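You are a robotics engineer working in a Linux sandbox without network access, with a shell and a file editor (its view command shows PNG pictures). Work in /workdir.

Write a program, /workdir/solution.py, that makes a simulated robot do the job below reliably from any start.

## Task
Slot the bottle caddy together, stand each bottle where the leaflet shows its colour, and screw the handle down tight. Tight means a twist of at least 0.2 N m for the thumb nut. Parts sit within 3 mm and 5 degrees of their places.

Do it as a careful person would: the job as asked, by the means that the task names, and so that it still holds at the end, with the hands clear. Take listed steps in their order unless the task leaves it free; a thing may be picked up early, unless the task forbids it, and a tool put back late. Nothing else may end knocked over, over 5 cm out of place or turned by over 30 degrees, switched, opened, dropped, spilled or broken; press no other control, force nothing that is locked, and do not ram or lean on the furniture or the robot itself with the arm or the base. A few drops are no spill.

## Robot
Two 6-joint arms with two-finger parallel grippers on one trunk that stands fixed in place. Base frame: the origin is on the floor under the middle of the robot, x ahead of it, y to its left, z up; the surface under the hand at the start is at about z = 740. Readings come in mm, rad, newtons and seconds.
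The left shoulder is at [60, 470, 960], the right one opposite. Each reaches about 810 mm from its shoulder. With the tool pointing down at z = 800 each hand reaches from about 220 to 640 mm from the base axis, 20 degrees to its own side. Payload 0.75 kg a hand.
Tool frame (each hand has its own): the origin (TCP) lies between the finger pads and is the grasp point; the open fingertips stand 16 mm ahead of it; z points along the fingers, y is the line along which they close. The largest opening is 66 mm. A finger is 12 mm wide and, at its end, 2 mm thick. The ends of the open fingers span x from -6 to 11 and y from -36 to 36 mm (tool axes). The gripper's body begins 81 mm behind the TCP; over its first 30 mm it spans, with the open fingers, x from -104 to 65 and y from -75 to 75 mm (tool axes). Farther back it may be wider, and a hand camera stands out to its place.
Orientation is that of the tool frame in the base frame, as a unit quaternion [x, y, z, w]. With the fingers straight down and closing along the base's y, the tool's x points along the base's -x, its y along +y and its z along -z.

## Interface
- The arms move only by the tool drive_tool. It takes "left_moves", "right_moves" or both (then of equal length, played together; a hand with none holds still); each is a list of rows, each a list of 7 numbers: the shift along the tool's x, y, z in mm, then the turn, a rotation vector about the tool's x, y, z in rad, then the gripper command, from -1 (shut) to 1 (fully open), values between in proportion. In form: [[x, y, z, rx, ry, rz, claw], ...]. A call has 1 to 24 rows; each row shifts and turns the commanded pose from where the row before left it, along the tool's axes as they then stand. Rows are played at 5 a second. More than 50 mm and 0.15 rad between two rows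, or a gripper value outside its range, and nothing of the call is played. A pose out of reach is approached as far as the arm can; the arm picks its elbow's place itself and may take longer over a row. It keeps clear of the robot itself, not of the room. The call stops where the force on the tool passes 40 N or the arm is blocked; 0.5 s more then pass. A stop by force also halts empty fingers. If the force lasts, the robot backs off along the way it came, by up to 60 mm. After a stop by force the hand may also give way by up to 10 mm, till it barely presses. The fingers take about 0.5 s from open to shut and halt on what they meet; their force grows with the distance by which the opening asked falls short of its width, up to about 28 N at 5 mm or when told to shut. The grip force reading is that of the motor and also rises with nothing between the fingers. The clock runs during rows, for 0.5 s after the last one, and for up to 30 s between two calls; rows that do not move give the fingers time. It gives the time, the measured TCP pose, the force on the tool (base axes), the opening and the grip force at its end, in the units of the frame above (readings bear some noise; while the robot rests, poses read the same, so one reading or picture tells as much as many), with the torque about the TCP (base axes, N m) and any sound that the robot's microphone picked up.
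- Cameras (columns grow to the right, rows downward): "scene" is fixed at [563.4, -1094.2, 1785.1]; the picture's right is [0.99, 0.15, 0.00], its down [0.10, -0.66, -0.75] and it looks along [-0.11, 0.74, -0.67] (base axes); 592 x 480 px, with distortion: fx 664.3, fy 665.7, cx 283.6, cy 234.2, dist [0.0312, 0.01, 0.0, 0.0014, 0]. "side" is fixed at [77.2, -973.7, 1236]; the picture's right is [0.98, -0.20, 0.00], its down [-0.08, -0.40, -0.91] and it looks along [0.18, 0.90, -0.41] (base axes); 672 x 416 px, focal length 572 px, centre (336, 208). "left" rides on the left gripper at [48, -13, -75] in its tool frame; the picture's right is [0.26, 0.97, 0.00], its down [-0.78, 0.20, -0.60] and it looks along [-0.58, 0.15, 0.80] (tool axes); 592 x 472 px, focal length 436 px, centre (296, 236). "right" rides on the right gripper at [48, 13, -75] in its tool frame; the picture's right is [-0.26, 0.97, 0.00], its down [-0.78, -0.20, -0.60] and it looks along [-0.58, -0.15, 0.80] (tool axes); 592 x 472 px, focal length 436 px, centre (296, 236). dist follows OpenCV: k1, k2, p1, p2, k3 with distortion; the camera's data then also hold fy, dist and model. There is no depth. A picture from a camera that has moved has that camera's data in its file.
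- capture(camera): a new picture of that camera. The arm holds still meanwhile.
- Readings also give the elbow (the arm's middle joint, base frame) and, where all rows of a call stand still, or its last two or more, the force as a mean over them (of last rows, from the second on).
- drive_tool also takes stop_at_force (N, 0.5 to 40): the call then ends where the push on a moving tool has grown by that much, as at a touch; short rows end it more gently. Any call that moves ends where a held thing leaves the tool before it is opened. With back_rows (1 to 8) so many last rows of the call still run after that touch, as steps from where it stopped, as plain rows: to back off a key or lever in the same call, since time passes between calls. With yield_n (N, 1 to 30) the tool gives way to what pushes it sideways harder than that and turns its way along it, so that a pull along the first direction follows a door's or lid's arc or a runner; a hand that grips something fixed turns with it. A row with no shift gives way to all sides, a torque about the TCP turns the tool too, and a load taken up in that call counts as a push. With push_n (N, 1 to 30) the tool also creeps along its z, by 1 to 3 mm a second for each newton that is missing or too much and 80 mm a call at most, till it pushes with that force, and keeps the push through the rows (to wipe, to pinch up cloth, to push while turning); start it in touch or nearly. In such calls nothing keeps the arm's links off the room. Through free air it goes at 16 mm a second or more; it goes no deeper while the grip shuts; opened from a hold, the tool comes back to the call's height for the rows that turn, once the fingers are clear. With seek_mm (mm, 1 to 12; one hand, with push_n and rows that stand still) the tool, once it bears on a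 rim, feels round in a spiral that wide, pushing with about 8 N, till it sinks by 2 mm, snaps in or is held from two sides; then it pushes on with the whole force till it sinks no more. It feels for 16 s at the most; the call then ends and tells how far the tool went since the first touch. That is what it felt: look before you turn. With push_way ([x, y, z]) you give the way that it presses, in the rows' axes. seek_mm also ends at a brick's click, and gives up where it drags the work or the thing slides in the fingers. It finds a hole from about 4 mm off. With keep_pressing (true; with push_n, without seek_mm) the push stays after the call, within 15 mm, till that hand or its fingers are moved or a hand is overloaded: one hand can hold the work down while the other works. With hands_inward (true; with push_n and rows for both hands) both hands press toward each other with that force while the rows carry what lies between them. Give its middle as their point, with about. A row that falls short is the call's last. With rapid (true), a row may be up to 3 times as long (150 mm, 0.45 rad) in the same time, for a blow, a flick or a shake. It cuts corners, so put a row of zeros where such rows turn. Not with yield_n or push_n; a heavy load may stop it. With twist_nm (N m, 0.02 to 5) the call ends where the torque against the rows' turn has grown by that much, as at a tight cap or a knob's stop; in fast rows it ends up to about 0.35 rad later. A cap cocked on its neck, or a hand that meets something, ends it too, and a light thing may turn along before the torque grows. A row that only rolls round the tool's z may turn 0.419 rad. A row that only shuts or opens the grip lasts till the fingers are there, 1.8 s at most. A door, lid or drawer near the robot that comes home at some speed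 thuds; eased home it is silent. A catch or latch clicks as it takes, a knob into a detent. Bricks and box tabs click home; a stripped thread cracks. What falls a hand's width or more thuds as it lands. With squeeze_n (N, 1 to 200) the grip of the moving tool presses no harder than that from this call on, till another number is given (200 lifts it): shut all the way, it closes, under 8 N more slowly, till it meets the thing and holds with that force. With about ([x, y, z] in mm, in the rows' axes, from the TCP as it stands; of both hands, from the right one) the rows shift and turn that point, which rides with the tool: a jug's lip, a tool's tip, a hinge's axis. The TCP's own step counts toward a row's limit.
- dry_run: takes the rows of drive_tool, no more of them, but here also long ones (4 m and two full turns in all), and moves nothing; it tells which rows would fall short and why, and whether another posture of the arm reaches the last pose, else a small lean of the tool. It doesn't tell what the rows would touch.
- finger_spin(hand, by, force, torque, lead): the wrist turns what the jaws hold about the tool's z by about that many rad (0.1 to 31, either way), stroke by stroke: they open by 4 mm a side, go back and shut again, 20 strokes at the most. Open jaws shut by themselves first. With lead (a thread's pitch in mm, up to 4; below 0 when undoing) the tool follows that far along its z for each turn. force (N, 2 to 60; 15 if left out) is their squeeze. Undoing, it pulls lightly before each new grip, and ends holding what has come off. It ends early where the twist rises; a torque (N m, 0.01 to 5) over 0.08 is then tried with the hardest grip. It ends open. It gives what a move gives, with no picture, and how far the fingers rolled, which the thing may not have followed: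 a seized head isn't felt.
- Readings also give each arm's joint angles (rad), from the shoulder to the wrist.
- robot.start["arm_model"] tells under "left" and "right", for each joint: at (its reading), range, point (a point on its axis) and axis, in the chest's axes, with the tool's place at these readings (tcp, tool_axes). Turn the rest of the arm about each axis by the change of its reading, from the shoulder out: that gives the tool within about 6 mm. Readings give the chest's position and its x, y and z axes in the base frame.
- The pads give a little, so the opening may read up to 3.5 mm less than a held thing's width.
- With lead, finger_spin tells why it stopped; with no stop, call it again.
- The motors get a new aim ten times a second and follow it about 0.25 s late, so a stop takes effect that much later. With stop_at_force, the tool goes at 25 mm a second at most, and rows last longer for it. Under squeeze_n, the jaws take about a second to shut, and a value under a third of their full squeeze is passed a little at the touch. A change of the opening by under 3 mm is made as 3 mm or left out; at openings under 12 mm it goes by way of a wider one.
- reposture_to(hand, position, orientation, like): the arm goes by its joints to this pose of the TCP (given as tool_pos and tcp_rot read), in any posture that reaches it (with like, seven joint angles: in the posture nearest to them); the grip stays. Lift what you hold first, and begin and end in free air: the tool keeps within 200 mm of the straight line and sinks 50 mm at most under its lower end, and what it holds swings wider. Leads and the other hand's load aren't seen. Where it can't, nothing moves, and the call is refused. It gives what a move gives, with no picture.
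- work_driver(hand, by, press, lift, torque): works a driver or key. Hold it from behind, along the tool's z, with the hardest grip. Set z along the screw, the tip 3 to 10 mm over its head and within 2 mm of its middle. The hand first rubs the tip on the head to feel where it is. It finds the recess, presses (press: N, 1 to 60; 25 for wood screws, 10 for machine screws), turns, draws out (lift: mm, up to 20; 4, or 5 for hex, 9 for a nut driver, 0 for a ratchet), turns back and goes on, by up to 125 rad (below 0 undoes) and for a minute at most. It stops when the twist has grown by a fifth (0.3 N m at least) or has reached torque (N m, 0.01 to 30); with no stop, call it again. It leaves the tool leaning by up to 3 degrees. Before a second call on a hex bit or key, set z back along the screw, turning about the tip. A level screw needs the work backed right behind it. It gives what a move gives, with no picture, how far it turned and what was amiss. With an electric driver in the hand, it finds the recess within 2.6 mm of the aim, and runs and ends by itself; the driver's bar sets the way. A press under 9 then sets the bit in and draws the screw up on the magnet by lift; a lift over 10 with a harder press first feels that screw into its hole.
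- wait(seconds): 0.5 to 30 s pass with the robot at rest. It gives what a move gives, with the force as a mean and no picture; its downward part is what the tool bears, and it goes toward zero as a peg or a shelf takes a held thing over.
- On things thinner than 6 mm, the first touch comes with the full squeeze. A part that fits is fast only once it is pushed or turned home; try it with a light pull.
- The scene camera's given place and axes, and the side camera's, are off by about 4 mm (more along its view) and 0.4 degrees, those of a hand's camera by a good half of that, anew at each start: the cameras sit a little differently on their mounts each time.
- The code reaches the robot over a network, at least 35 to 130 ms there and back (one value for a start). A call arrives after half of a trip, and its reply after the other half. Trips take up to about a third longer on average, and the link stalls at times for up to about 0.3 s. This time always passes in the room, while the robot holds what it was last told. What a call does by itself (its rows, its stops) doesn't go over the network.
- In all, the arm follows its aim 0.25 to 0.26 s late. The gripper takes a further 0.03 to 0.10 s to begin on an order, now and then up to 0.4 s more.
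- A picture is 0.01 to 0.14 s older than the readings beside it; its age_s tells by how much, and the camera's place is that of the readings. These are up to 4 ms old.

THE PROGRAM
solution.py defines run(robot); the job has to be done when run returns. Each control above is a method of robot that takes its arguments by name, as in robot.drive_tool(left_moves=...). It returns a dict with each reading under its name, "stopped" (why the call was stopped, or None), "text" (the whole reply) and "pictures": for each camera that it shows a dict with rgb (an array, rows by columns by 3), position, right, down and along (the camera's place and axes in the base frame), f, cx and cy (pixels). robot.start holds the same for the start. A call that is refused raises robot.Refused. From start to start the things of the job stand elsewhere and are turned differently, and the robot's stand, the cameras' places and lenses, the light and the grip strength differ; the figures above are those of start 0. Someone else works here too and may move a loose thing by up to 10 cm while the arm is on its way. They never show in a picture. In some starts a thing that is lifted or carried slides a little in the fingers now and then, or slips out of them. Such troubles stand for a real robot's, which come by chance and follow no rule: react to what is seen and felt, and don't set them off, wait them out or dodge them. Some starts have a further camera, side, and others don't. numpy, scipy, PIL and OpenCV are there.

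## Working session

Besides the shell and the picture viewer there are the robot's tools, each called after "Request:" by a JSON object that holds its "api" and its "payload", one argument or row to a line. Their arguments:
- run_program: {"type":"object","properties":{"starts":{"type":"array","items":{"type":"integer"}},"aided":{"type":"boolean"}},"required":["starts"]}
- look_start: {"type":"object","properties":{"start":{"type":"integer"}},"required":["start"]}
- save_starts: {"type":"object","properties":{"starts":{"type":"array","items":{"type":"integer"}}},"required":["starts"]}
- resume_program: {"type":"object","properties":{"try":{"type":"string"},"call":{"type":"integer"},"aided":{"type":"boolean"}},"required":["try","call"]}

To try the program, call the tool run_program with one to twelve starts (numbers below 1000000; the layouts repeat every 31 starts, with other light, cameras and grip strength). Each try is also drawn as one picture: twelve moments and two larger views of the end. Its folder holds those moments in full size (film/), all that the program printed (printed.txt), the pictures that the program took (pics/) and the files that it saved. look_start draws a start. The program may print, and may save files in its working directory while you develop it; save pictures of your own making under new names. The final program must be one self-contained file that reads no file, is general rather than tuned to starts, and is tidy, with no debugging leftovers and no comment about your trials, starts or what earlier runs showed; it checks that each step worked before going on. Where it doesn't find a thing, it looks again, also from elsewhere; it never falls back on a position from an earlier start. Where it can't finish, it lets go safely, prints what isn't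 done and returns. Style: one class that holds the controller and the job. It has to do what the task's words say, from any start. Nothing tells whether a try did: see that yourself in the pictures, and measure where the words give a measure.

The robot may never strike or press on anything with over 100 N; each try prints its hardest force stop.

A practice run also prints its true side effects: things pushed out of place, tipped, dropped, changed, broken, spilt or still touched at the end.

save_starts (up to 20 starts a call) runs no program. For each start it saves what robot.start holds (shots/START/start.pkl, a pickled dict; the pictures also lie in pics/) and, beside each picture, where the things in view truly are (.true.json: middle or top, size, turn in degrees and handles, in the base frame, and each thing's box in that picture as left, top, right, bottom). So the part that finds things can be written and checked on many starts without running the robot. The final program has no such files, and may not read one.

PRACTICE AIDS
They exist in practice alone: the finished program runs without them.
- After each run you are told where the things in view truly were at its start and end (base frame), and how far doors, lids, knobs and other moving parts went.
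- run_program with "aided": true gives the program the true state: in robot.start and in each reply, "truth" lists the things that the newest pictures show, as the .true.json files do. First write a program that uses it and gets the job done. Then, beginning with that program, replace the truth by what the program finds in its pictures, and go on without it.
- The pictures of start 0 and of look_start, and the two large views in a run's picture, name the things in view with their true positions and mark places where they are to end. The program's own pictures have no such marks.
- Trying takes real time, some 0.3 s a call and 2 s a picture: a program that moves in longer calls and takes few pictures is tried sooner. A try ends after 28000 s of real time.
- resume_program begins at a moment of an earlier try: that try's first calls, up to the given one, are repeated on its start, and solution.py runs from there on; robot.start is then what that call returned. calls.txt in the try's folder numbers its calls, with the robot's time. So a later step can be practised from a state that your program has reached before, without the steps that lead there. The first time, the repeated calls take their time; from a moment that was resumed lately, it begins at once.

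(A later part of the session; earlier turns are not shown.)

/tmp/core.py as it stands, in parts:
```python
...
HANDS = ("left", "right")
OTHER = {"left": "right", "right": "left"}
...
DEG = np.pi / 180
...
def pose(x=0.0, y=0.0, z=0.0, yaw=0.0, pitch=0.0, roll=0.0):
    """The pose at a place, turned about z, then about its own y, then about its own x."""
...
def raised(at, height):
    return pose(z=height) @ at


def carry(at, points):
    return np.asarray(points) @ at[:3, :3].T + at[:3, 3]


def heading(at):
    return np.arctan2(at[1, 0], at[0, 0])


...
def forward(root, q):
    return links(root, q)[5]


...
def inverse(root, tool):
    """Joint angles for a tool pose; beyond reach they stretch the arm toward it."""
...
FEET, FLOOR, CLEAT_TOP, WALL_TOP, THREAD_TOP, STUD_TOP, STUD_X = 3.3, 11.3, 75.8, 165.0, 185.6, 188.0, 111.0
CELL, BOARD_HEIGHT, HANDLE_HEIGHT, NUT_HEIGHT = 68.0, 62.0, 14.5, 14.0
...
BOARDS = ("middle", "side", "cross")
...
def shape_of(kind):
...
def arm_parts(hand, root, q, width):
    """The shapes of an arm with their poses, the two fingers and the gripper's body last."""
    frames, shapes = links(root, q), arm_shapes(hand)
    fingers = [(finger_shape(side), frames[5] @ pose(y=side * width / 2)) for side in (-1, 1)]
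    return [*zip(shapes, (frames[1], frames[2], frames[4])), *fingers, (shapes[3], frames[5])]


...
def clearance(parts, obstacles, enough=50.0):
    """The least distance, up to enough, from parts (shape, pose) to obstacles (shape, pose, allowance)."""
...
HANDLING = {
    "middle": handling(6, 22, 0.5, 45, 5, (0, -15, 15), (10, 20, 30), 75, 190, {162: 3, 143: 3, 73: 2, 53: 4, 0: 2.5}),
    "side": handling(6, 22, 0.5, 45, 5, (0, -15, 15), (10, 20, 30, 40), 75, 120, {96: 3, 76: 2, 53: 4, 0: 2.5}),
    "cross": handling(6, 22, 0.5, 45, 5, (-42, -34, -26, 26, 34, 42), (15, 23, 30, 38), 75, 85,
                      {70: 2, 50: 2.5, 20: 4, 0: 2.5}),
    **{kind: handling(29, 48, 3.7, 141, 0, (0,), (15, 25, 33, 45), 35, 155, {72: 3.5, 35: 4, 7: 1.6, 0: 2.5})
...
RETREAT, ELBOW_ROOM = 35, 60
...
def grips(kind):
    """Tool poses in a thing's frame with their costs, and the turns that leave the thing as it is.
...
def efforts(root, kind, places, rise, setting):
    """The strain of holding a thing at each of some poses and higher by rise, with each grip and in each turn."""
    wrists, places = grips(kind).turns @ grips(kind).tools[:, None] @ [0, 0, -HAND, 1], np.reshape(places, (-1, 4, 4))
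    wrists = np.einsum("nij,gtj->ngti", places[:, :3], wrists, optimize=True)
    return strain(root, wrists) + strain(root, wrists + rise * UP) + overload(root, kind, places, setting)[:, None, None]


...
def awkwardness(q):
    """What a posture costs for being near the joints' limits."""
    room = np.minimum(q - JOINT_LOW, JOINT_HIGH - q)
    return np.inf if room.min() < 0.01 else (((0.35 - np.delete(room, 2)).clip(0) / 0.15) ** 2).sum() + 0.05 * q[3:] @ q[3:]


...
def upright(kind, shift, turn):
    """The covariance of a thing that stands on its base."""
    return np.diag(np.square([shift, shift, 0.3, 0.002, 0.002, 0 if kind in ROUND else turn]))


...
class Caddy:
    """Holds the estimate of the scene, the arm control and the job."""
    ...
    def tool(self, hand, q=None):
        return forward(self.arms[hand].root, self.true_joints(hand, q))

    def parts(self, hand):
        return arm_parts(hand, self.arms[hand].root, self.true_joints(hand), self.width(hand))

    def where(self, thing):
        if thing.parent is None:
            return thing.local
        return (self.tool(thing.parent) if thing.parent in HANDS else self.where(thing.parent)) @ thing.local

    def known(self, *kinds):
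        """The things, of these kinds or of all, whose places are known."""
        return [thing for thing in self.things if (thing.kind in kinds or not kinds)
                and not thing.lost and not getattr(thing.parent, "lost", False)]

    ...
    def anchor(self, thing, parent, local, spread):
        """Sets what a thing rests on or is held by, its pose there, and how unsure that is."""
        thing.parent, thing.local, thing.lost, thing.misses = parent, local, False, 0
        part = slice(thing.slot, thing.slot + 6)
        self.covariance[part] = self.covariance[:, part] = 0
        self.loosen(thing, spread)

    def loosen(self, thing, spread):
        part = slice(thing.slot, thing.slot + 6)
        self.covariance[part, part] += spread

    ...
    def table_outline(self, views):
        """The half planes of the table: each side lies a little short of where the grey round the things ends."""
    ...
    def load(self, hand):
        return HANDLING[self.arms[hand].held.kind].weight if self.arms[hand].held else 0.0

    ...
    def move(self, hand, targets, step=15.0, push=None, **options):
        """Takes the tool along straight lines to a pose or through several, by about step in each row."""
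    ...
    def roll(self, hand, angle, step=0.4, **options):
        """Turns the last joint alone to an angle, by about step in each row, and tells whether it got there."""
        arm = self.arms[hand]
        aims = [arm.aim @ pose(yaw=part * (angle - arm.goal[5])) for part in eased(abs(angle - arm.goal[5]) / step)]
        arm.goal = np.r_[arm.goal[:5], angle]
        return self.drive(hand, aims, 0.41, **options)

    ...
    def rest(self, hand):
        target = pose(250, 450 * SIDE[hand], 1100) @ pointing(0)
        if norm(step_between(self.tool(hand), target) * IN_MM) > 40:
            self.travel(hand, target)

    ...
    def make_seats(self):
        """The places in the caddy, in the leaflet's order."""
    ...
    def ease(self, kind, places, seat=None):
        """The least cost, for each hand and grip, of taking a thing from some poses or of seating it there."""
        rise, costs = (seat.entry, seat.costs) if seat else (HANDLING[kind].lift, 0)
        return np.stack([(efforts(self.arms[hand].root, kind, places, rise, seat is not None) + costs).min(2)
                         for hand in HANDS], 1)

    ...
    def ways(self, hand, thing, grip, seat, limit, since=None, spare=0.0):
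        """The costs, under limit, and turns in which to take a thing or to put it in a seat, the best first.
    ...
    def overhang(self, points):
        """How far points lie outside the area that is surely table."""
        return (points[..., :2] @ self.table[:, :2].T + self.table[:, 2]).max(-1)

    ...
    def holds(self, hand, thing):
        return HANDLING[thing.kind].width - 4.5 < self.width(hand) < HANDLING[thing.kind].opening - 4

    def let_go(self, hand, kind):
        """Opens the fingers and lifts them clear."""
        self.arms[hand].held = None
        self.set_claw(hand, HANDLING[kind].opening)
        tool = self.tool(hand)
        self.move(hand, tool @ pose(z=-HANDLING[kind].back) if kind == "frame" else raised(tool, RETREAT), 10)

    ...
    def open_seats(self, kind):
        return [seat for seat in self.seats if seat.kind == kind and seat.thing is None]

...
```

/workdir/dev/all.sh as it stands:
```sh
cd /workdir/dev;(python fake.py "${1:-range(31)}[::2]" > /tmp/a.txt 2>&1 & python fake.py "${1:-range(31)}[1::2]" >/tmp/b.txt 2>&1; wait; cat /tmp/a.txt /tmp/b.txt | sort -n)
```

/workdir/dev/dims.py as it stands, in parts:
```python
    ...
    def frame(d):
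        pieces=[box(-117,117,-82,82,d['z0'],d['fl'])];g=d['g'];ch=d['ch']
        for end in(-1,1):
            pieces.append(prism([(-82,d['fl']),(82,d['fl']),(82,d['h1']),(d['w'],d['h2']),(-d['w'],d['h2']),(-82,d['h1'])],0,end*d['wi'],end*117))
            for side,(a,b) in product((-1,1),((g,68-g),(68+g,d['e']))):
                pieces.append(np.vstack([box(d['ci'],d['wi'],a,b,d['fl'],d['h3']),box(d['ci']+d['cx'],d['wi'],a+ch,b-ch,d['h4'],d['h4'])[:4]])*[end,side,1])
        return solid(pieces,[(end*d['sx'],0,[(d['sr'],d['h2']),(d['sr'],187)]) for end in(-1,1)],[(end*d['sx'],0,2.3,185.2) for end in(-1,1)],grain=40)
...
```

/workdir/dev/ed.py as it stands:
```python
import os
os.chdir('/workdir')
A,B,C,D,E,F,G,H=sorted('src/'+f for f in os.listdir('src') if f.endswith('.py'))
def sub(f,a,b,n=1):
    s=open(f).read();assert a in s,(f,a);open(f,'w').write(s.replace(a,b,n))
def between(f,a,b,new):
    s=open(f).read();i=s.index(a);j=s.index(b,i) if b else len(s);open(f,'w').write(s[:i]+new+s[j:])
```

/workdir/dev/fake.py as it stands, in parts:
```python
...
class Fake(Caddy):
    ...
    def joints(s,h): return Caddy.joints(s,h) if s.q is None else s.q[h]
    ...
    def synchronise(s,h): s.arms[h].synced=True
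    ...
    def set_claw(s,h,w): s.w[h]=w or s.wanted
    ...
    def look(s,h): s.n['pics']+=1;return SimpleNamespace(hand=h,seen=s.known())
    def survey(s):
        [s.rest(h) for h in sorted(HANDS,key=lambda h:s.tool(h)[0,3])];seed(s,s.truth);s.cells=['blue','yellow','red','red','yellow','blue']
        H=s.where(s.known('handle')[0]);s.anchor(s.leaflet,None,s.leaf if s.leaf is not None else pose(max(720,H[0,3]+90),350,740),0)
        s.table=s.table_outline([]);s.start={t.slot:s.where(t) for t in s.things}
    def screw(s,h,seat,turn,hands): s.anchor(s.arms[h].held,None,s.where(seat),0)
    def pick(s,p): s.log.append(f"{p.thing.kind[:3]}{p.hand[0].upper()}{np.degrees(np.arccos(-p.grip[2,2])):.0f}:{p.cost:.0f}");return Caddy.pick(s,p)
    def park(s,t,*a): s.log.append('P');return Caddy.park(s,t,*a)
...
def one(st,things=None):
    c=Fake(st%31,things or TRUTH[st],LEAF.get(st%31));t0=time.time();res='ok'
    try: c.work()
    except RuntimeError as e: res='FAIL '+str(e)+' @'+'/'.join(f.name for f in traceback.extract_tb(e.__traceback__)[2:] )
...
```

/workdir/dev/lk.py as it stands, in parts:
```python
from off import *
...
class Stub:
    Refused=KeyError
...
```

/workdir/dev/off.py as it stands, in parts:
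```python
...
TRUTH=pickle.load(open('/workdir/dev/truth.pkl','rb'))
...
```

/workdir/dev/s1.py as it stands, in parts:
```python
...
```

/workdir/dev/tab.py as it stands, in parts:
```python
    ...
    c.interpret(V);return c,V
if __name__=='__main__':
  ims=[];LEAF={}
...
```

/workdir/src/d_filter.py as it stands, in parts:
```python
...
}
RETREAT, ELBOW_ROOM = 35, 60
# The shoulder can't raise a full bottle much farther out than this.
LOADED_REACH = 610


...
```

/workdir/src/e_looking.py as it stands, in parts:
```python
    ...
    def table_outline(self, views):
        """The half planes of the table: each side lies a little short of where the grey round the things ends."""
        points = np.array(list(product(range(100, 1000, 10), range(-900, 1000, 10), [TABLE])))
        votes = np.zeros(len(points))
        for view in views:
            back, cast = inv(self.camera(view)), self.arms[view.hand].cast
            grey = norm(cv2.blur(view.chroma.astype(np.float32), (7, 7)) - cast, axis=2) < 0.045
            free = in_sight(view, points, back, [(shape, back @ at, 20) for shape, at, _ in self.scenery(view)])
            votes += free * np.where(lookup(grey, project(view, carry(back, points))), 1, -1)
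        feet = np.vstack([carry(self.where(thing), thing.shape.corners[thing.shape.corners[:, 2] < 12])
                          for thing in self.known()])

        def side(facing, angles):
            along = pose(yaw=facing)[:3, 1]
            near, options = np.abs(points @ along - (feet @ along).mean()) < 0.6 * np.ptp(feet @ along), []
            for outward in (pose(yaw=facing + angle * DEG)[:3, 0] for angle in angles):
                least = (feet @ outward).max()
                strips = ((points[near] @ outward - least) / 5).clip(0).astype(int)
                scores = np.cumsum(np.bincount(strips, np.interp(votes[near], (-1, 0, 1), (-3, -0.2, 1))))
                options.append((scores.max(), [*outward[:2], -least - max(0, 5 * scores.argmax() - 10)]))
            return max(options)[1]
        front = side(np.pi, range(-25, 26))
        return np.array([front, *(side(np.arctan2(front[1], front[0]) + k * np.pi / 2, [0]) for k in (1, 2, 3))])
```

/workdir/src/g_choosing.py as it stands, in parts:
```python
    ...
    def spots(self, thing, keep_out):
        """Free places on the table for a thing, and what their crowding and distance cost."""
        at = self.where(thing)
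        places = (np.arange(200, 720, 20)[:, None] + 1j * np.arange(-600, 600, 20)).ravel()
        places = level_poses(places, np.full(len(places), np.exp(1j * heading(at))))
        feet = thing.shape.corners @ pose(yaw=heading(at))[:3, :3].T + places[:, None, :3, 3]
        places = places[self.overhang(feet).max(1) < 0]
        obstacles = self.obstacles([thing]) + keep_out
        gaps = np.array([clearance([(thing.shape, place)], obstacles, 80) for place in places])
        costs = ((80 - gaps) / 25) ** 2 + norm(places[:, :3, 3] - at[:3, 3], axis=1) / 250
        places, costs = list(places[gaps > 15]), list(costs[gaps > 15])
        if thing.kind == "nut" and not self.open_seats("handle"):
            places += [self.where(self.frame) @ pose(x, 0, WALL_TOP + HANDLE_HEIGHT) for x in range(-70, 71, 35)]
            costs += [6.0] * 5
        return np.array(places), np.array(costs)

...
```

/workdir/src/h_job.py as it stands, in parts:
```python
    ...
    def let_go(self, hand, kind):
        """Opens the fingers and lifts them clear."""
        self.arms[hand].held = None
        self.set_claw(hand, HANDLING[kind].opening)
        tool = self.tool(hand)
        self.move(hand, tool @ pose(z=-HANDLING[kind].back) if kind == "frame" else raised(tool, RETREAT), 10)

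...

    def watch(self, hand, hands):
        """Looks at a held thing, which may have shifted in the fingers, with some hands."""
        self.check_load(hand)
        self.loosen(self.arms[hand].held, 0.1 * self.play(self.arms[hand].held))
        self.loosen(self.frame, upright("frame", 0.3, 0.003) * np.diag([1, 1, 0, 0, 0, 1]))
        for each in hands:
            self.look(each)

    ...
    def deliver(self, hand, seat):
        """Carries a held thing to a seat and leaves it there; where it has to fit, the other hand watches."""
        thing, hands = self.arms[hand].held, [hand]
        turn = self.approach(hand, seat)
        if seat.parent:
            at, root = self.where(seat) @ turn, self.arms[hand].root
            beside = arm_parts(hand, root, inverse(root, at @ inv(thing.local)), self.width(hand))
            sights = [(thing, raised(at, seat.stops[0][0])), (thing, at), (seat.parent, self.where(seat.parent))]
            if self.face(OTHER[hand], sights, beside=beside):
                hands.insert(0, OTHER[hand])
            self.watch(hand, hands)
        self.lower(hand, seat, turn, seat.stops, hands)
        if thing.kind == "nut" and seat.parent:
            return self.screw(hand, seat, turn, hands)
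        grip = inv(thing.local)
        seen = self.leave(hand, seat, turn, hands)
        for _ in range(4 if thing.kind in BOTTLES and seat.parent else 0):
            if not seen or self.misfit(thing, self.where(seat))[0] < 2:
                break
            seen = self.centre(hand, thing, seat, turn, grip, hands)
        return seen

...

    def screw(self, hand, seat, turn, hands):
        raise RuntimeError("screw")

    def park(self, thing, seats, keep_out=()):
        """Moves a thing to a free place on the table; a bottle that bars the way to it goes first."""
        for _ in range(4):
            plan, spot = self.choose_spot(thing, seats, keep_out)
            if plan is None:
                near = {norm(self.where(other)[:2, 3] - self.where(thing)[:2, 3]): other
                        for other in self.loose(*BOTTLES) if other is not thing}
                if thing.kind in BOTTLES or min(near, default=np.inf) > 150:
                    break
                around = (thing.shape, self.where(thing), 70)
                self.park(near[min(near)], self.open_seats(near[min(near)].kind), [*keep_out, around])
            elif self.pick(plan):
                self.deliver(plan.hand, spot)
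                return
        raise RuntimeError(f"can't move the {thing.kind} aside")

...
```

View /workdir/view/a.png

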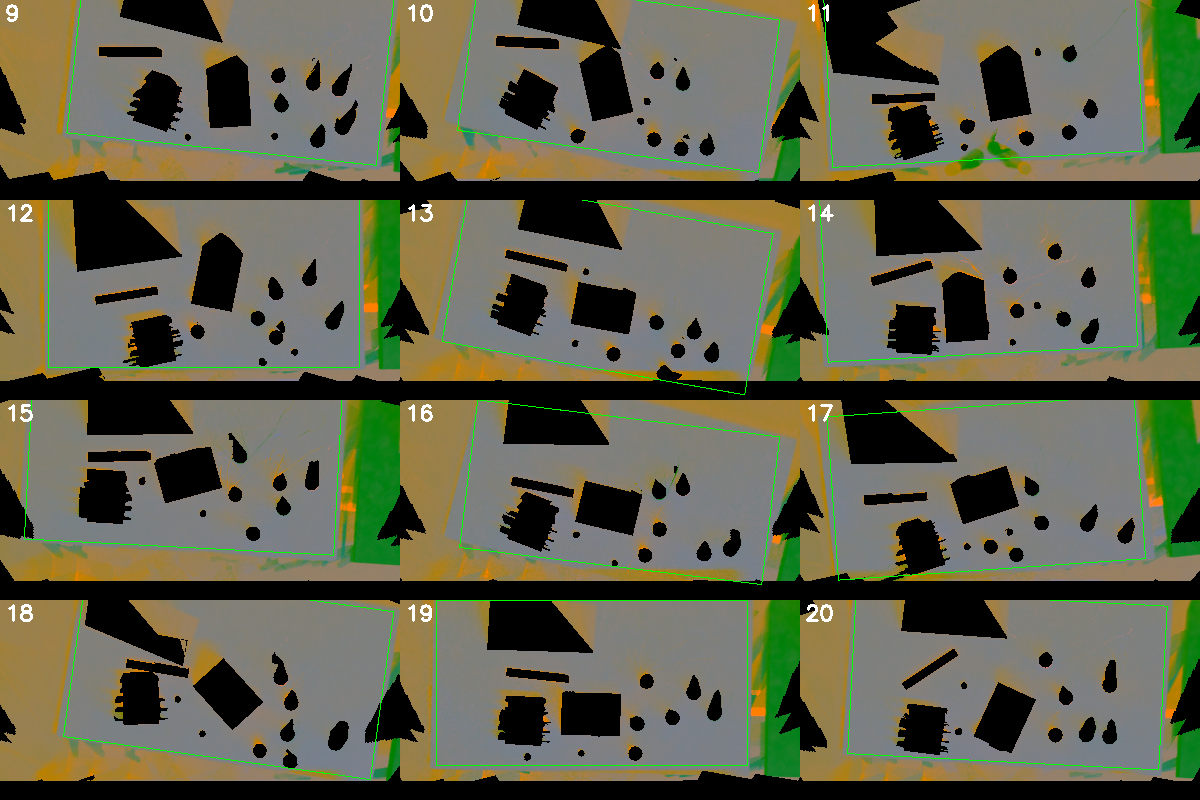

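```bash
cd /workdir/dev; cat > /tmp/e.py <<'EOF'
from ed import *
sub(E,'range(100, 1000, 10), range(-900','range(235, 1000, 10), range(-900')
sub(G,'places = places[self.overhang(feet).max(1) < 0]','places = places[self.overhang(feet).max(1) < -25]')
sub(D,'RETREAT, ELBOW_ROOM = 35, 60\n','''RETREAT, ELBOW_ROOM = 35, 60
# The thread's pitch, the last joint's angle at either end of a stroke, and the twist to be read on a tight nut.
PITCH, STROKE, TIGHT = 1.0, 2.7, 0.32
''')
between(H,'    def screw(self','    def park(self','''    def regrip(self, hand, nut):
        """Opens the fingers, turns them back, and shuts them on a nut on its stud with the wrist's axis on its axis."""
        self.set_claw(hand, 38)
        self.roll(hand, -STROKE)
        self.jostle_frame(1)
        self.look(hand)
        at, grip = self.where(nut), grips("nut").tools[0]
        self.move(hand, at @ pose(yaw=heading(inv(at) @ self.tool(hand)) - heading(grip)) @ grip, 10)
        self.set_claw(hand, 0)
        if not self.holds(hand, nut):
            raise RuntimeError("the nut is not on its stud")

    def twist(self, hand):
        """Turns a gripped nut on in small steps, and tells whether it came to bear the twist of a tight one."""
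        for _ in range(24):
            self.roll(hand, self.arms[hand].goal[5] + 0.05, 0.03)
            if abs(self.reading[f"{hand}_moment"][2]) > TIGHT:
                return True
        return False

    def screw(self, hand, nut):
        """Runs a nut that is gripped on its stud down stroke by stroke, and twists it tight."""
        down = WALL_TOP + HANDLE_HEIGHT
        self.rest(OTHER[hand])
        for _ in range(14):
            start = self.joints(hand)[5]
            snug = not self.roll(hand, STROKE, twist_nm=0.1)
            if snug:
                self.synchronise(hand)
            nut.local = raised(nut.local, max((start - self.joints(hand)[5]) * PITCH / (2 * np.pi), down - nut.local[2, 3]))
            self.loosen(nut, np.diag([0, 0, 0.5, 0, 0, 0]))
            self.regrip(hand, nut)
            if snug and self.twist(hand):
                self.let_go(hand, "nut")
                return nut in self.look(hand).seen and nut.local[2, 3] < down + 2
        raise RuntimeError("the nut does not get tight")

''')
sub(H,'''            return self.screw(hand, seat, turn, hands)
''','''            self.arms[hand].held = None
            self.anchor(thing, self.frame, seat.local, upright("nut", 0.3, 0))
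            return self.screw(hand, thing)
''')
sub(H,'''        self.loosen(self.frame, upright("frame", 0.3, 0.003) * np.diag([1, 1, 0, 0, 0, 1]))
''','''        self.jostle_frame(0.3)
''')
sub(H,'''    def watch(self''','''    def jostle_frame(self, shift):
        self.loosen(self.frame, np.diag(np.square([shift, shift, 0, 0, 0, shift / 100])))

    def watch(self''')
EOF
./py /tmp/e.py; python - <<'EOF'
s=open('/workdir/dev/fake.py').read()
s=s.replace("s.leaf if s.leaf is not None else","s.leaf[0] if s.leaf is not None else")
s=s.replace("s.table=s.table_outline([]);","s.table=s.leaf[1] if s.leaf is not None else s.guess_table();")
s=s.replace("    def screw(s,h,seat,turn,hands): s.anchor(s.arms[h].held,None,s.where(seat),0)\n",'''    def guess_table(s):
        feet=np.vstack([carry(s.where(t),t.shape.corners[t.shape.corners[:,2]<12]) for t in s.known()])[:,:2]
        n=min((np.array([np.cos(a),np.sin(a)]) for a in np.arange(168,193)*DEG),key=lambda n:(feet@n).max()-feet.mean(0)@n)
        return np.array([[*n,-(feet@n).max()-25],[0,1,-620],[0,-1,-max(560,-feet[:,1].min())],[1,0,-850]])
    def screw(s,h,nut): s.let_go(h,'nut');return True
''')
open('/workdir/dev/fake.py','w').write(s)
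EOF
timeout 300 ./py tab.py; ./py -c "
import pickle,numpy as np
for k,(l,t) in pickle.load(open('/workdir/dev/leaf.pkl','rb')).items(): print(k,round(np.degrees(np.arctan2(-t[0,1],-t[0,0]))),round(-t[0,2]/t[0,0]),end='; ')"
```

```text
9 -6 314; 10 -13 282; 11 3 268; 12 25 70; 13 -11 224; 14 3 289; 15 -4 308; 16 -13 222; 17 7 205; 18 -9 280; 19 -12 127; 20 -3 255; 
```

```bash
cd /workdir/dev; time bash all.sh | cut -c1-330
```

```text
0 24s (486,37,161) P bitL25:2 P cidR0:0 P nutL30:13 P nutL0:2 DL(360,51,169) DR(321,-9,138) midL20:6 sidL10:5 sidL10:3 croL30:15 croL23:9 cidR25:2 cidR15:1 bitL33:3 bitR15:2 ginR15:3 ginR33:7 hanL0:6 P nutL15:3 nutR0:7 nutL0:3  ok
1 25s (442,146,90) P bitL45:15 P ginL45:8 P nutL15:1 DL(403,88,76) DL(348,3,99) midL20:7 sidL10:6 sidL10:1 croL30:12 croL15:8 cidR33:3 cidR15:1 bitR15:2 bitL15:2 ginL15:3 ginR0:3 hanL10:2 P nutL30:5 nutR0:5 nutL0:2  ok
2 23s (479,170,121) P bitL33:5 P cidL15:1 DL(409,70,84) DL(344,35,115) midL0:6 sidL10:5 sidL10:1 croL15:13 croL30:7 cidL15:2 cidR25:2 bitL33:3 bitR33:5 P ginL45:21 ginL15:3 ginR15:5 hanL10:4 nutR0:6 P nutL15:3 nutL0:3  ok
3 9s (485,244,103) !slack-0.06 P ginL15:1 P P ginR33:6  FAIL can't move the nut aside @make_workplace/park/park
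4 18s (441,127,79) P ginR15:1 P ginL25:2 P nutL15:1 DL(396,66,68) DL(301,2,107) midL0:6 sidL10:5  FAIL no hand can take a side board to its place @fill
5 32s (489,-119,76) P ginR0:0 P nutR15:2 P nutR15:1 DR(490,-73,71) DL(443,-79,91) DL(433,-63,95) DR(386,-66,75) DL(361,-53,87) midL20:12 sidL30:17  FAIL the left arm finds no clear way @fill/pick/pick/take_hold/take_hold/travel
6 22s (510,-20,44) P nutR0:2 P nutR0:5 DL(381,-108,69) DL(350,-61,87) DL(346,-12,89) midL20:7 sidL20:8 sidL10:1 croL15:12 croL15:9 cidR25:1 cidR15:1 bitR15:2 bitR25:3 ginR33:7 ginR0:2 hanL10:3 P nutR30:5 nutL0:4 nutR0:3  ok
7 23s (458,-24,94) P cidR0:0 P nutL15:1 DR(431,-25,82) DL(385,-23,102) DR(339,-22,82) DL(312,-23,94) midL20:6 sidL10:7 sidL0:2 croL15:14 croL15:8  FAIL the left arm finds no clear way @fill/pick/pick/take_hold/take_hold/travel
8 10s (390,40,90) P ginR0:0 P cidL0:0 P nutR15:4 DL(295,7,132) midL0:6 sidL0:5  FAIL no hand can take a side board to its place @fill
9 32s (508,-108,4) P nutR15:3 DR(463,-66,167) DR(426,-127,137) DR(460,-95,117) DR(451,-107,111) DR(403,-71,94) DR(378,-55,82) midL30:15  FAIL no hand can take a side board to its place @fill
10 30s (544,-16,14) P ginL0:0 P ginR0:0 P nutR15:1 P nutR15:1 DR(397,-108,27) DL(403,-52,45) DL(353,3,75) midL20:7 sidL30:10 sidL10:1 croL23:12 croL23:8 cidR25:2 cidR25:3 bitR15:1 bitR33:4 ginL15:3 ginR0:3 P hanL43:18 hanL10:10 P nutR30:5 nutL0:5 nutR0:5  ok
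11 30s (549,-20,11) P ginL0:0 P cidR15:1 P ginR0:0 P nutL15:1 DR(402,-109,26) DL(416,21,60) DL(341,6,90) midL20:6 sidL10:7 sidL10:1 croL15:12 croL15:8 cidR25:2 cidR33:4 bitR15:1 bitR33:4 ginL15:3 ginR0:3 hanL10:4 nutL0:9 P nutR45:12 nutR0:3  ok
12 16s (580,-68,169) P ginR25:2 P nutR15:5 DR(402,-57,175) DR(249,-71,148) midL10:10 sidL10:5  FAIL no hand can take a side board to its place @fill
13 30s (471,-13,80) P ginR0:0 P nutR30:4 DR(457,-24,75) P cidR0:0 DL(356,-16,117) DR(313,-34,97) midL20:7 sidL20:7 sidL10:3 croL15:17 croL15:8 cidR15:1 cidR15:1 bitR0:1 bitR15:2 ginR25:6 ginR0:2 P hanL33:13 hanL10:3 nutR0:3 P nutL45:10 nutL0:3  ok
14 23s (459,141,4) P ginL33:6 P nutR0:1 P nutL15:2 DL(459,34,44) DL(362,62,86) midL0:6 sidL10:5 sidL10:1 croL15:13 croL23:9 cidR33:7 cidR33:6 bitR25:4 P bitR45:24 bitL33:12 ginL15:3 ginR33:12 hanL10:3 nutL0:3 nutR0:3  ok
15 35s (601,55,106) P ginR15:1 P nutR30:4 P nutL15:4 DL(571,63,117) DR(470,71,75) DL(413,-15,98) DR(388,3,86) midL20:8 sidL30:11 sidL10:1 croL23:12 croL30:9 cidR33:3 P cidR45:9 cidR25:3 bitR15:2 bitR33:6 P ginR15:1 P ginR0:0 P ginR0:0 P ginR0:0 P ginR0:0 P ginR0:0 P ginR0:0 P ginR0:0 P ginR0:0 P ginR0:0  FAIL the ginger is not i
16 30s (468,-35,76) P ginR0:0 P nutR15:1 P nutR30:5 DR(453,-46,71) P ginR0:0 DL(387,-6,101) DR(315,-11,70) midL20:7 sidL30:10 sidL10:1 croL15:13 croL15:9 cidR15:2 cidR25:2 bitR0:1 bitR33:3 ginR33:6 ginR0:2 hanL10:6 P nutR15:4 nutL0:5 nutR0:2  ok
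17 30s (514,61,108) P cidL15:1 P ginL0:0 P cidR15:1 P nutL0:0 P nutL15:1 DL(505,49,114) P cidL33:6 DR(440,13,84) DL(334,31,124) DR(290,18,104) midL0:5 sidL0:5  FAIL no hand can take a side board to its place @fill
18 36s (522,-112,42) P ginR0:0 P nutR15:2 DR(527,-126,48) DR(432,-120,23) P nutL15:6 DR(401,-152,30) DL(368,-45,69) DL(343,-34,81) midL20:8 sidL30:12 sidL10:1 croL15:13 croL30:9 cidR25:2 cidR15:1 bitR0:1 bitR25:2 ginR33:6 ginR0:2 P  FAIL can't move the handle aside @fill/park/park
19 16s (443,38,88) P cidR0:0 P ginR0:0 P nutL15:1 DL(349,2,130) DR(255,-33,88) midL10:6 sidL10:5  FAIL the left arm finds no clear way @fill/pick/pick/take_hold/take_hold/travel
20 15s (431,-19,155) P ginR0:0 DR(395,-121,115) DR(322,-66,88) DR(320,-42,87) midL20:8 sidL30:9  FAIL the left arm finds no clear way @fill/pick/pick/take_hold/take_hold/travel
21 25s (501,1,16) P ginR25:1 P nutR0:1 DR(422,-81,33) DL(411,-56,45) DL(315,-26,87) midL20:7 sidL20:8 sidL10:2 croL15:12 croL15:10 cidR15:1 cidR15:1 bitR0:1 bitR25:2 ginR25:5 ginR0:2 hanL0:5 nutL0:5 nutR0:2  ok
22 29s (471,131,112) P ginR25:2 DR(455,64,98) DL(412,47,118) DR(386,39,106) DR(377,25,101) midL20:6 sidL10:6 sidL0:2 croL23:13 croL23:8 cidR33:3 cidR25:3 bitR25:4 P bitR45:12 bitR33:5 P ginR45:7 P ginR25:1 P ginR25:1 P ginR25:1 P ginR25:1 P ginR25:1 P ginR25:1 P ginR25:1 P ginR25:1 P ginR25:1  FAIL the ginger is not in its place
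23 31s (597,-43,12) P cidR15:1 P ginR0:0 P nutL0:1 DR(469,-52,7) DR(446,-49,4) DR(437,-75,173) DR(487,-122,158) DR(509,-82,138) DR(410,-107,96) P bitR0:0  FAIL no hand can take a middle board to its place @fill
24 9s (529,130,4) P ginL33:9  FAIL the left arm can't bring the ginger to its place @make_workplace/park/park/deliver/approach
25 25s (549,-40,175) P bitR0:0 P ginR33:3 P cidR0:0 P nutL0:0 DR(444,17,161) DR(412,-47,130) DR(302,-21,91) midL20:6 sidL10:8 sidL0:11 croL15:13 croL15:8 cidR15:1 cidR15:1 bitR0:1 bitR25:2 ginR25:5 ginR0:2 hanL10:3 P nutL15:3 nutR0:5 nutL0:2  ok
26 27s (488,69,164) P cidR0:0 P bitR25:2 P ginR15:1 P nutL30:3 P nutL30:7 DL(451,-32,24) DL(423,36,55) DL(339,-26,77) midL20:8 sidL30:12 sidL10:1 croL15:13 croL23:10 cidR25:1 cidR15:2 bitR0:1 bitR25:2 ginR33:6 ginR0:3 P hanL33:16 hanL30:9 nutL0:3 P nutL15:4 nutR0:5  ok
27 12s (540,119,165) P nutL15:1 DL(412,131,171) DL(403,157,3) midL0:6 sidL10:5 sidL10:1 croL30:12 croL30:7 P  FAIL can't move the cider aside @fill/park/park
28 26s (535,34,171) P cidL25:2 P ginL45:9 P nutL15:7 P nutL30:17 DL(429,94,159) DR(391,-4,118) DR(341,8,98) midL20:6 sidL10:6 sidL10:1 croL15:13 croL23:9 cidL25:2 cidR25:2 bitR15:3 bitR33:4 ginL15:3 ginR0:3 P hanL33:10 hanL30:5 P nutL15:6 nutR0:6 nutL0:3  ok
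29 19s (435,27,96) P ginR0:0 DL(410,15,108) DR(339,17,77) DL(316,-17,85) midL20:6 sidL10:8 sidL10:2 croL15:12 croL15:8 cidR25:1 cidR15:1 bitR0:1 P bitR45:14  FAIL the right arm can't bring the bitter to its place @fill/park/park/deliver/approach
30 21s (503,-15,20) P ginR0:0 P nutR0:0 P nutR30:5 DR(451,-69,31) DL(341,-55,71) DL(323,-28,82) midL20:7 sidL30:9 sidL10:1 croL15:12 croL23:9 cidR25:2 cidR15:1 bitR0:1 bitR25:2 ginR25:6 ginR0:2 hanL10:3 P nutR15:4 nutL0:5 nutR0:2  ok
real	6m13.604s
user	11m55.200s
sys	0m12.920s
```

```bash
cd /workdir/dev; cat > /tmp/e.py <<'EOF'
from ed import *
sub(E,'range(235, 1000, 10), range(-900','range(100, 1000, 10), range(-900')
EOF
./py /tmp/e.py; (timeout 300 ./py tab.py &) ; cat > t16.py <<'EOF'
from fake import *
c=Fake(4,TRUTH[4]);c.survey();c.seats=c.make_seats()
for t in c.things:
    if t.kind!='frame': t.lost=True
def best(seat,hands):
    kind=seat.kind;th=[t for t in c.things if t.kind==kind][0];there=c.ease(kind,c.where(seat),seat)[0];lim=30;b=None
    for (side,i),bound in sorted(np.ndenumerate(there),key=lambda o:o[1]):
        if bound<lim and HANDS[side] in hands:
            for cost,turn in c.ways(HANDS[side],th,grips(kind).tools[i],seat,lim-grips(kind).costs[i])[:1]:
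                lim=cost+grips(kind).costs[i];b=(HANDS[side],c.where(seat)@turn@grips(kind).tools[i])
    return lim,there[[HANDS.index(h) for h in hands]].min(),b
if __name__=='__main__':
  for x,y,a in [(301,2,107),(295,7,132),(255,-33,88),(280,0,90),(310,0,90),(340,0,90),(370,0,90),(400,0,90),(340,50,90),(340,-50,90),(340,-80,90),(385,-60,90),(385,-60,70),(385,-60,110),(340,0,60),(340,0,120),(400,-30,0),(400,-60,45)]:
    c.frame.local=pose(x,y,740,a*DEG);print((x,y,a),end=' ')
    for s in c.seats:
        r=best(s,['left'] if s.kind in BOARDS+('handle',) else HANDS);print(f'{s.kind[:3]}{r[0]:.0f}/{r[1]:.0f}',end=' ')
    print()
EOF
./py t16.py
```

```text
(301, 2, 107) mid1/1 sid0/0 sid4/0 cro8/7 cro6/6 cid1/0 cid1/1 bit0/0 bit1/1 gin0/2 gin0/2 han1/2 nut1/2 nut1/2 
(295, 7, 132) mid1/1 sid0/0 sid2/0 cro6/6 cro6/6 cid1/0 cid1/1 bit0/0 bit2/2 gin1/2 gin0/2 han1/2 nut1/2 nut1/2 
(255, -33, 88) mid1/1 sid1/1 sid30/0 cro30/6 cro7/6 cid0/0 cid1/0 bit0/0 bit0/0 gin0/2 gin1/2 han1/2 nut1/2 nut1/2 
(280, 0, 90) mid1/1 sid0/0 sid30/0 cro7/6 cro7/6 cid1/1 cid1/1 bit0/0 bit1/0 gin0/2 gin1/2 han1/2 nut1/2 nut1/2 
(310, 0, 90) mid1/1 sid1/1 sid2/0 cro7/6 cro6/6 cid1/1 cid2/2 bit0/0 bit1/1 gin0/2 gin1/2 han1/2 nut1/2 nut1/2 
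(340, 0, 90) mid1/1 sid2/2 sid0/0 cro6/6 cro6/6 cid1/1 cid2/2 bit1/0 bit1/1 gin1/2 gin1/2 han1/2 nut1/2 nut1/2 
(370, 0, 90) mid2/2 sid4/3 sid0/0 cro6/6 cro6/6 cid1/2 cid2/3 bit1/1 bit2/2 gin1/2 gin2/3 han1/2 nut1/2 nut1/2 
(400, 0, 90) mid3/3 sid6/5 sid0/0 cro7/6 cro6/6 cid2/2 cid3/4 bit2/2 bit3/2 gin2/3 gin3/3 han1/3 nut1/2 nut1/2 
(340, 50, 90) mid1/1 sid0/0 sid0/0 cro6/6 cro6/6 cid1/0 cid1/1 bit0/0 bit3/2 gin2/3 gin1/2 han1/2 nut1/2 nut1/2 
(340, -50, 90) mid4/3 sid5/4 sid0/0 cro9/10 cro6/6 cid1/0 cid1/1 bit1/1 bit1/0 gin0/2 gin3/3 han1/3 nut1/2 nut1/2 
(340, -80, 90) mid22/5 sid9/8 sid2/1 cro30/61 cro6/6 cid0/0 cid1/0 bit1/1 bit0/0 gin0/2 gin4/4 han2/3 nut1/2 nut2/3 
(385, -60, 90) mid30/6 sid12/10 sid2/1 cro24/23 cro6/6 cid1/0 cid1/1 bit2/2 bit1/1 gin0/2 gin4/4 han3/3 nut1/2 nut3/4 
(385, -60, 70) mid30/51 sid30/198 sid1/1 cro7/7 cro6/6 cid1/1 cid2/2 bit2/2 bit1/0 gin0/2 gin4/6 han4/5 nut1/2 nut23/24 
(385, -60, 110) mid6/4 sid5/5 sid3/3 cro30/349 cro10/10 cid1/0 cid1/1 bit2/1 bit2/2 gin0/2 gin3/4 han2/3 nut1/2 nut2/2 
(340, 0, 60) mid2/2 sid9/7 sid0/0 cro6/6 cro6/6 cid1/1 cid2/2 bit1/1 bit1/1 gin1/2 gin3/3 han1/2 nut1/2 nut1/2 
(340, 0, 120) mid1/1 sid0/0 sid0/0 cro30/30 cro6/6 cid1/1 cid2/2 bit1/0 bit3/3 gin1/2 gin1/2 han1/2 nut1/2 nut1/2 
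(400, -30, 0) mid20/17 sid30/155 sid1/0 cro6/6 cro6/6 cid2/2 cid1/1 bit6/6 bit1/1 gin3/3 gin3/4 han4/5 nut1/2 nut30/437 
(400, -60, 45) mid30/262 sid30/621 sid3/2 cro6/6 cro6/6 cid1/2 cid1/3 bit3/3 bit0/0 gin1/2 gin5/5 han30/244 nut1/2 nut30/347 
```

```bash
cd /workdir/dev; cat > t17.py <<'EOF'
from fake import *
NAMES=['fore','wrist','f-','f+','body','load']
def why(c,hand,q,width,but=()):
    arm=c.arms[hand];P=arm_parts(hand,arm.root,q,width)[1:];out=[]
    for n,p in zip(NAMES,P):
        for t in c.known():
            if t not in but and t.parent not in HANDS: out.append((round(clearance([p],[(t.shape,c.where(t),0)],40)),n,t.kind))
        out.append((round(clearance([p],[(shape_of('room'),np.eye(4),12)],40)),n,'room'))
        out.append((round(clearance([p],[(s,a,18) for s,a in c.parts(OTHER[hand])],40)),n,'other'))
    return sorted(out)[:2]
def seat_why(c,seat,n=5):
    kind=seat.kind;o=[]
    for h in HANDS:
        e=efforts(c.arms[h].root,kind,c.where(seat),seat.entry,True)[0]+seat.costs
        o+=[(b,h,*i) for i,b in np.ndenumerate(e)]
    for b,h,g,t in sorted(o)[:n]:
        tool=c.where(seat)@grips(kind).turns[t]@grips(kind).tools[g];print(' ',kind,c.where(seat)[:2,3],round(b,1),h,g,t,end=' ')
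        for r in (0,seat.entry): q=inverse(c.arms[h].root,raised(tool,r));print(q,round(awkwardness(q),1),why(c,h,q,HANDLING[kind].opening)[0],end=' ')
        print()
if __name__=='__main__':
    old=Caddy.route
    def route(s,h,goal):
        r=old(s,h,goal)
        if r is None: print('  no route',h,s.arms[h].goal,why(s,h,s.arms[h].goal,s.w[h]),'->',goal,why(s,h,goal,s.w[h]),forward(s.arms[h].root,s.arms[h].goal)[:3,3],forward(s.arms[h].root,goal)[:3,3])
        return r
    Fake.route=route
    for st in eval(sys.argv[1]):
        c=one(st)
        k=[k for k in HANDLING if c.open_seats(k)]
        if k and len(sys.argv)>2: seat_why(c,max(c.open_seats(k[0]),key=lambda s:c.where(s)[0,3]))
EOF
(./py t17.py [15,22,27] x >/tmp/a.txt & ./py t17.py [7,20,24,29] > /tmp/b.txt; wait; cat /tmp/a.txt /tmp/b.txt | cut -c1-250)
```

```text
15 57s (601,55,106) P ginR15:1 P nutR30:4 P nutL15:4 DL(571,63,117) DR(470,71,75) DL(413,-15,98) DR(388,3,86) midL20:8 sidL30:11 sidL10:1 croL23:12 croL30:9 cidR33:3 P cidR45:9 cidR25:3 bitR15:2 bitR33:6 P ginR15:1 P ginR0:0 P ginR0:0 P ginR0:0 P gin
  ginger [425.81  68.59] 3.1 left 2 3 [-0.83  0.47  1.54 -0.01  0.7   0.03] 0.0 (13, 'body', 'frame') [-0.83  0.36  1.18 -0.01  1.16  0.02] 0.1 (40, 'body', 'bitter') 
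  ginger [425.81  68.59] 3.2 left 5 15 [-0.83  0.55  1.36 -0.01  0.97 -3.12] inf (12, 'f+', 'cider') [-0.83  0.49  0.94 -0.    1.45 -3.12] inf (40, 'body', 'bitter') 
  ginger [425.81  68.59] 3.2 left 1 3 [-0.83  0.56  1.35 -0.01  0.98  0.02] 0.0 (12, 'f+', 'frame') [-0.83  0.5   0.92 -0.    1.46  0.02] 0.1 (40, 'body', 'bitter') 
  ginger [425.81  68.59] 3.5 left 5 14 [-0.8   0.56  1.35 -0.09  0.99 -2.79] 1.9 (11, 'f+', 'bitter') [-0.8   0.5   0.92 -0.08  1.47 -2.84] 2.8 (40, 'body', 'bitter') 
  ginger [425.81  68.59] 3.6 left 6 15 [-0.83  0.46  1.56 -0.01  0.69 -3.12] inf (11, 'f-', 'frame') [-0.83  0.34  1.21 -0.01  1.15 -3.12] inf (40, 'body', 'bitter') 
22 46s (471,131,112) P ginR25:2 DR(455,64,98) DL(412,47,118) DR(386,39,106) DR(377,25,101) midL20:6 sidL10:6 sidL0:2 croL23:13 croL23:8 cidR33:3 cidR25:3 bitR25:4 P bitR45:12 bitR33:5 P ginR45:7 P ginR25:1 P ginR25:1 P ginR25:1 P ginR25:1 P ginR25:1 
  ginger [397.72  98.49] 2.4 left 1 15 [-0.86  0.43  1.56  0.09  0.9  -0.31] 0.0 (12, 'f+', 'frame') [-0.86  0.33  1.19  0.07  1.37 -0.27] 0.1 (40, 'body', 'bitter') 
  ginger [397.72  98.49] 2.5 left 5 3 [-0.86  0.42  1.57  0.09  0.89  2.83] 2.6 (12, 'f+', 'cider') [-0.86  0.32  1.2   0.07  1.37  2.87] 3.5 (40, 'body', 'bitter') 
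  ginger [397.72  98.49] 2.8 left 5 2 [-0.83  0.42  1.58 -0.01  0.88 -3.11] inf (11, 'f+', 'bitter') [-0.83  0.32  1.21 -0.01  1.35 -3.11] inf (40, 'body', 'bitter') 
  ginger [397.72  98.49] 3.1 left 2 15 [-0.88  0.36  1.72  0.2   0.65 -0.42] 0.0 (12, 'f-', 'cider') [-0.88  0.22  1.39  0.13  1.12 -0.32] 0.1 (40, 'body', 'bitter') 
  ginger [397.72  98.49] 3.2 left 1 14 [-0.83  0.43  1.57 -0.01  0.89  0.03] 0.0 (10, 'f-', 'bitter') [-0.83  0.32  1.2  -0.01  1.36  0.03] 0.1 (40, 'body', 'bitter') 
27 16s (540,119,165) P nutL15:1 DL(412,131,171) DL(403,157,3) midL0:6 sidL10:5 sidL10:1 croL30:12 croL30:7 P  FAIL can't move the cider aside @fill/park/park
  cider [404.22 123.45] 0.5 left 1 18 [-0.71  0.43  1.57 -0.23  0.98  0.92] 0.1 (37, 'body', 'frame') [-0.71  0.33  1.19 -0.19  1.44  0.82] 0.1 (40, 'body', 'bitter') 
  cider [404.22 123.45] 0.5 left 5 6 [-0.71  0.42  1.57 -0.23  0.97 -2.22] 0.3 (36, 'body', 'frame') [-0.71  0.32  1.2  -0.19  1.44 -2.32] 0.4 (40, 'body', 'bitter') 
  cider [404.22 123.45] 0.5 left 5 7 [-0.73  0.4   1.62 -0.17  0.91 -2.53] 0.4 (34, 'body', 'frame') [-0.73  0.29  1.25 -0.13  1.38 -2.6 ] 0.4 (40, 'body', 'bitter') 
  cider [404.22 123.45] 0.5 left 5 5 [-0.69  0.46  1.52 -0.27  1.06 -1.93] 0.2 (34, 'body', 'frame') [-0.69  0.36  1.14 -0.23  1.52 -2.05] 0.3 (40, 'body', 'bitter') 
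  cider [404.22 123.45] 0.5 left 1 19 [-0.74  0.4   1.61 -0.16  0.91  0.61] 0.1 (37, 'body', 'frame') [-0.74  0.3   1.24 -0.13  1.38  0.53] 0.1 (40, 'body', 'bitter') 
  no route left [-1.28  0.87  0.98  0.27  1.25  1.71] [(8, 'f+', 'cross'), (8, 'f-', 'cross')] -> [-0.69  0.47  1.65  0.2   1.21  0.71] [(25, 'f+', 'cross'), (25, 'f-', 'cross')] [269.79 -59.64 832.83] [397.97 238.88 850.65]
7 33s (458,-24,94) P cidR0:0 P nutL15:1 DR(431,-25,82) DL(385,-23,102) DR(339,-22,82) DL(312,-23,94) midL20:6 sidL10:7 sidL0:2 croL15:14 croL15:8  FAIL the left arm finds no clear way @fill/pick/pick/take_hold/take_hold/travel
  no route left [-1.05  0.77  1.19 -0.24  0.9   0.69] [(8, 'f+', 'middle'), (8, 'f-', 'middle')] -> [-0.17  0.18  2.25 -0.73  0.85  2.07] [(18, 'f+', 'side'), (18, 'f-', 'side')] [319.73 -56.56 833.52] [350.19 318.21 846.09]
20 21s (431,-19,155) P ginR0:0 DR(395,-121,115) DR(322,-66,88) DR(320,-42,87) midL20:8 sidL30:9  FAIL the left arm finds no clear way @fill/pick/pick/take_hold/take_hold/travel
  no route left [-1.19  0.59  1.29  0.12  0.69 -0.21] [(34, 'f+', 'ginger'), (40, 'body', 'bitter')] -> [-0.01 -0.24  2.46  0.75  0.77 -1.57] [(40, 'body', 'bitter'), (40, 'body', 'bitter')] [303.12 -89.46 917.33] [341.03 561.78 917.33]
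  no route left [-1.19  0.59  1.29  0.12  0.69 -0.21] [(34, 'f+', 'ginger'), (40, 'body', 'bitter')] -> [ 0.07 -0.31  2.52  0.7   0.59 -1.23] [(40, 'body', 'bitter'), (40, 'body', 'bitter')] [303.12 -89.46 917.33] [341.45 561.45 917.33]
  no route left [-1.19  0.59  1.29  0.12  0.69 -0.21] [(34, 'f+', 'ginger'), (40, 'body', 'bitter')] -> [ 0.59 -0.29  2.5  -0.73  0.66  1.38] [(40, 'body', 'bitter'), (40, 'body', 'bitter')] [303.12 -89.46 917.33] [341.99 559.47 917.33]
  no route left [-1.19  0.59  1.29  0.12  0.69 -0.21] [(34, 'f+', 'ginger'), (40, 'body', 'bitter')] -> [-0.05 -0.15  2.37  0.73  0.93 -1.81] [(40, 'body', 'bitter'), (40, 'body', 'bitter')] [303.12 -89.46 917.33] [340.53 561.99 917.33]
  no route left [-1.19  0.59  1.29  0.12  0.69 -0.21] [(34, 'f+', 'ginger'), (40, 'body', 'bitter')] -> [-0.06 -0.07  2.27  0.66  1.08 -2.  ] [(40, 'body', 'bitter'), (40, 'body', 'bitter')] [303.12 -89.46 917.33] [340.   562.06 917.33]
24 16s (529,130,4) P ginL33:9  FAIL the left arm can't bring the ginger to its place @make_workplace/park/park/deliver/approach
  no route right [ 0.67  0.54  1.47 -0.65  0.48  0.89] [(28, 'f-', 'ginger'), (40, 'body', 'bitter')] -> [ 0.36  0.54  1.48 -0.81  0.6   1.17] [(40, 'body', 'bitter'), (40, 'body', 'cider')] [ 571.81 -138.1   918.25] [ 642.17 -340.58  918.25]
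  no route right [ 0.67  0.54  1.47 -0.65  0.48  0.89] [(28, 'f-', 'ginger'), (40, 'body', 'bitter')] -> [ 0.41  0.62  1.33 -0.85  0.86  1.4 ] [(40, 'body', 'bitter'), (40, 'body', 'cider')] [ 571.81 -138.1   918.25] [ 641.95 -341.12  918.25]
  no route right [ 0.67  0.54  1.47 -0.65  0.48  0.89] [(28, 'f-', 'ginger'), (40, 'body', 'bitter')] -> [ 0.44  0.73  1.12 -0.83  1.13  1.54] [(40, 'body', 'bitter'), (40, 'body', 'cider')] [ 571.81 -138.1   918.25] [ 641.59 -341.59  918.25]
  no route right [ 0.67  0.54  1.47 -0.65  0.48  0.89] [(28, 'f-', 'ginger'), (40, 'body', 'bitter')] -> [ 0.07  0.56  1.44  0.83  0.68 -1.26] [(40, 'body', 'bitter'), (40, 'body', 'cider')] [ 571.81 -138.1   918.25] [ 641.59 -338.41  918.25]
  no route right [ 0.67  0.54  1.47 -0.65  0.48  0.89] [(28, 'f-', 'ginger'), (40, 'body', 'bitter')] -> [ 0.02  0.65  1.27  0.84  0.94 -1.45] [(40, 'body', 'bitter'), (40, 'body', 'cider')] [ 571.81 -138.1   918.25] [ 641.12 -338.05  918.25]
29 36s (435,27,96) P ginR0:0 DL(410,15,108) DR(339,17,77) DL(316,-17,85) midL20:6 sidL10:8 sidL10:2 croL15:12 croL15:8 cidR25:1 cidR15:1 bitR0:1 P bitR45:14  FAIL the right arm can't bring the bitter to its place @fill/park/park/deliver/approach
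```

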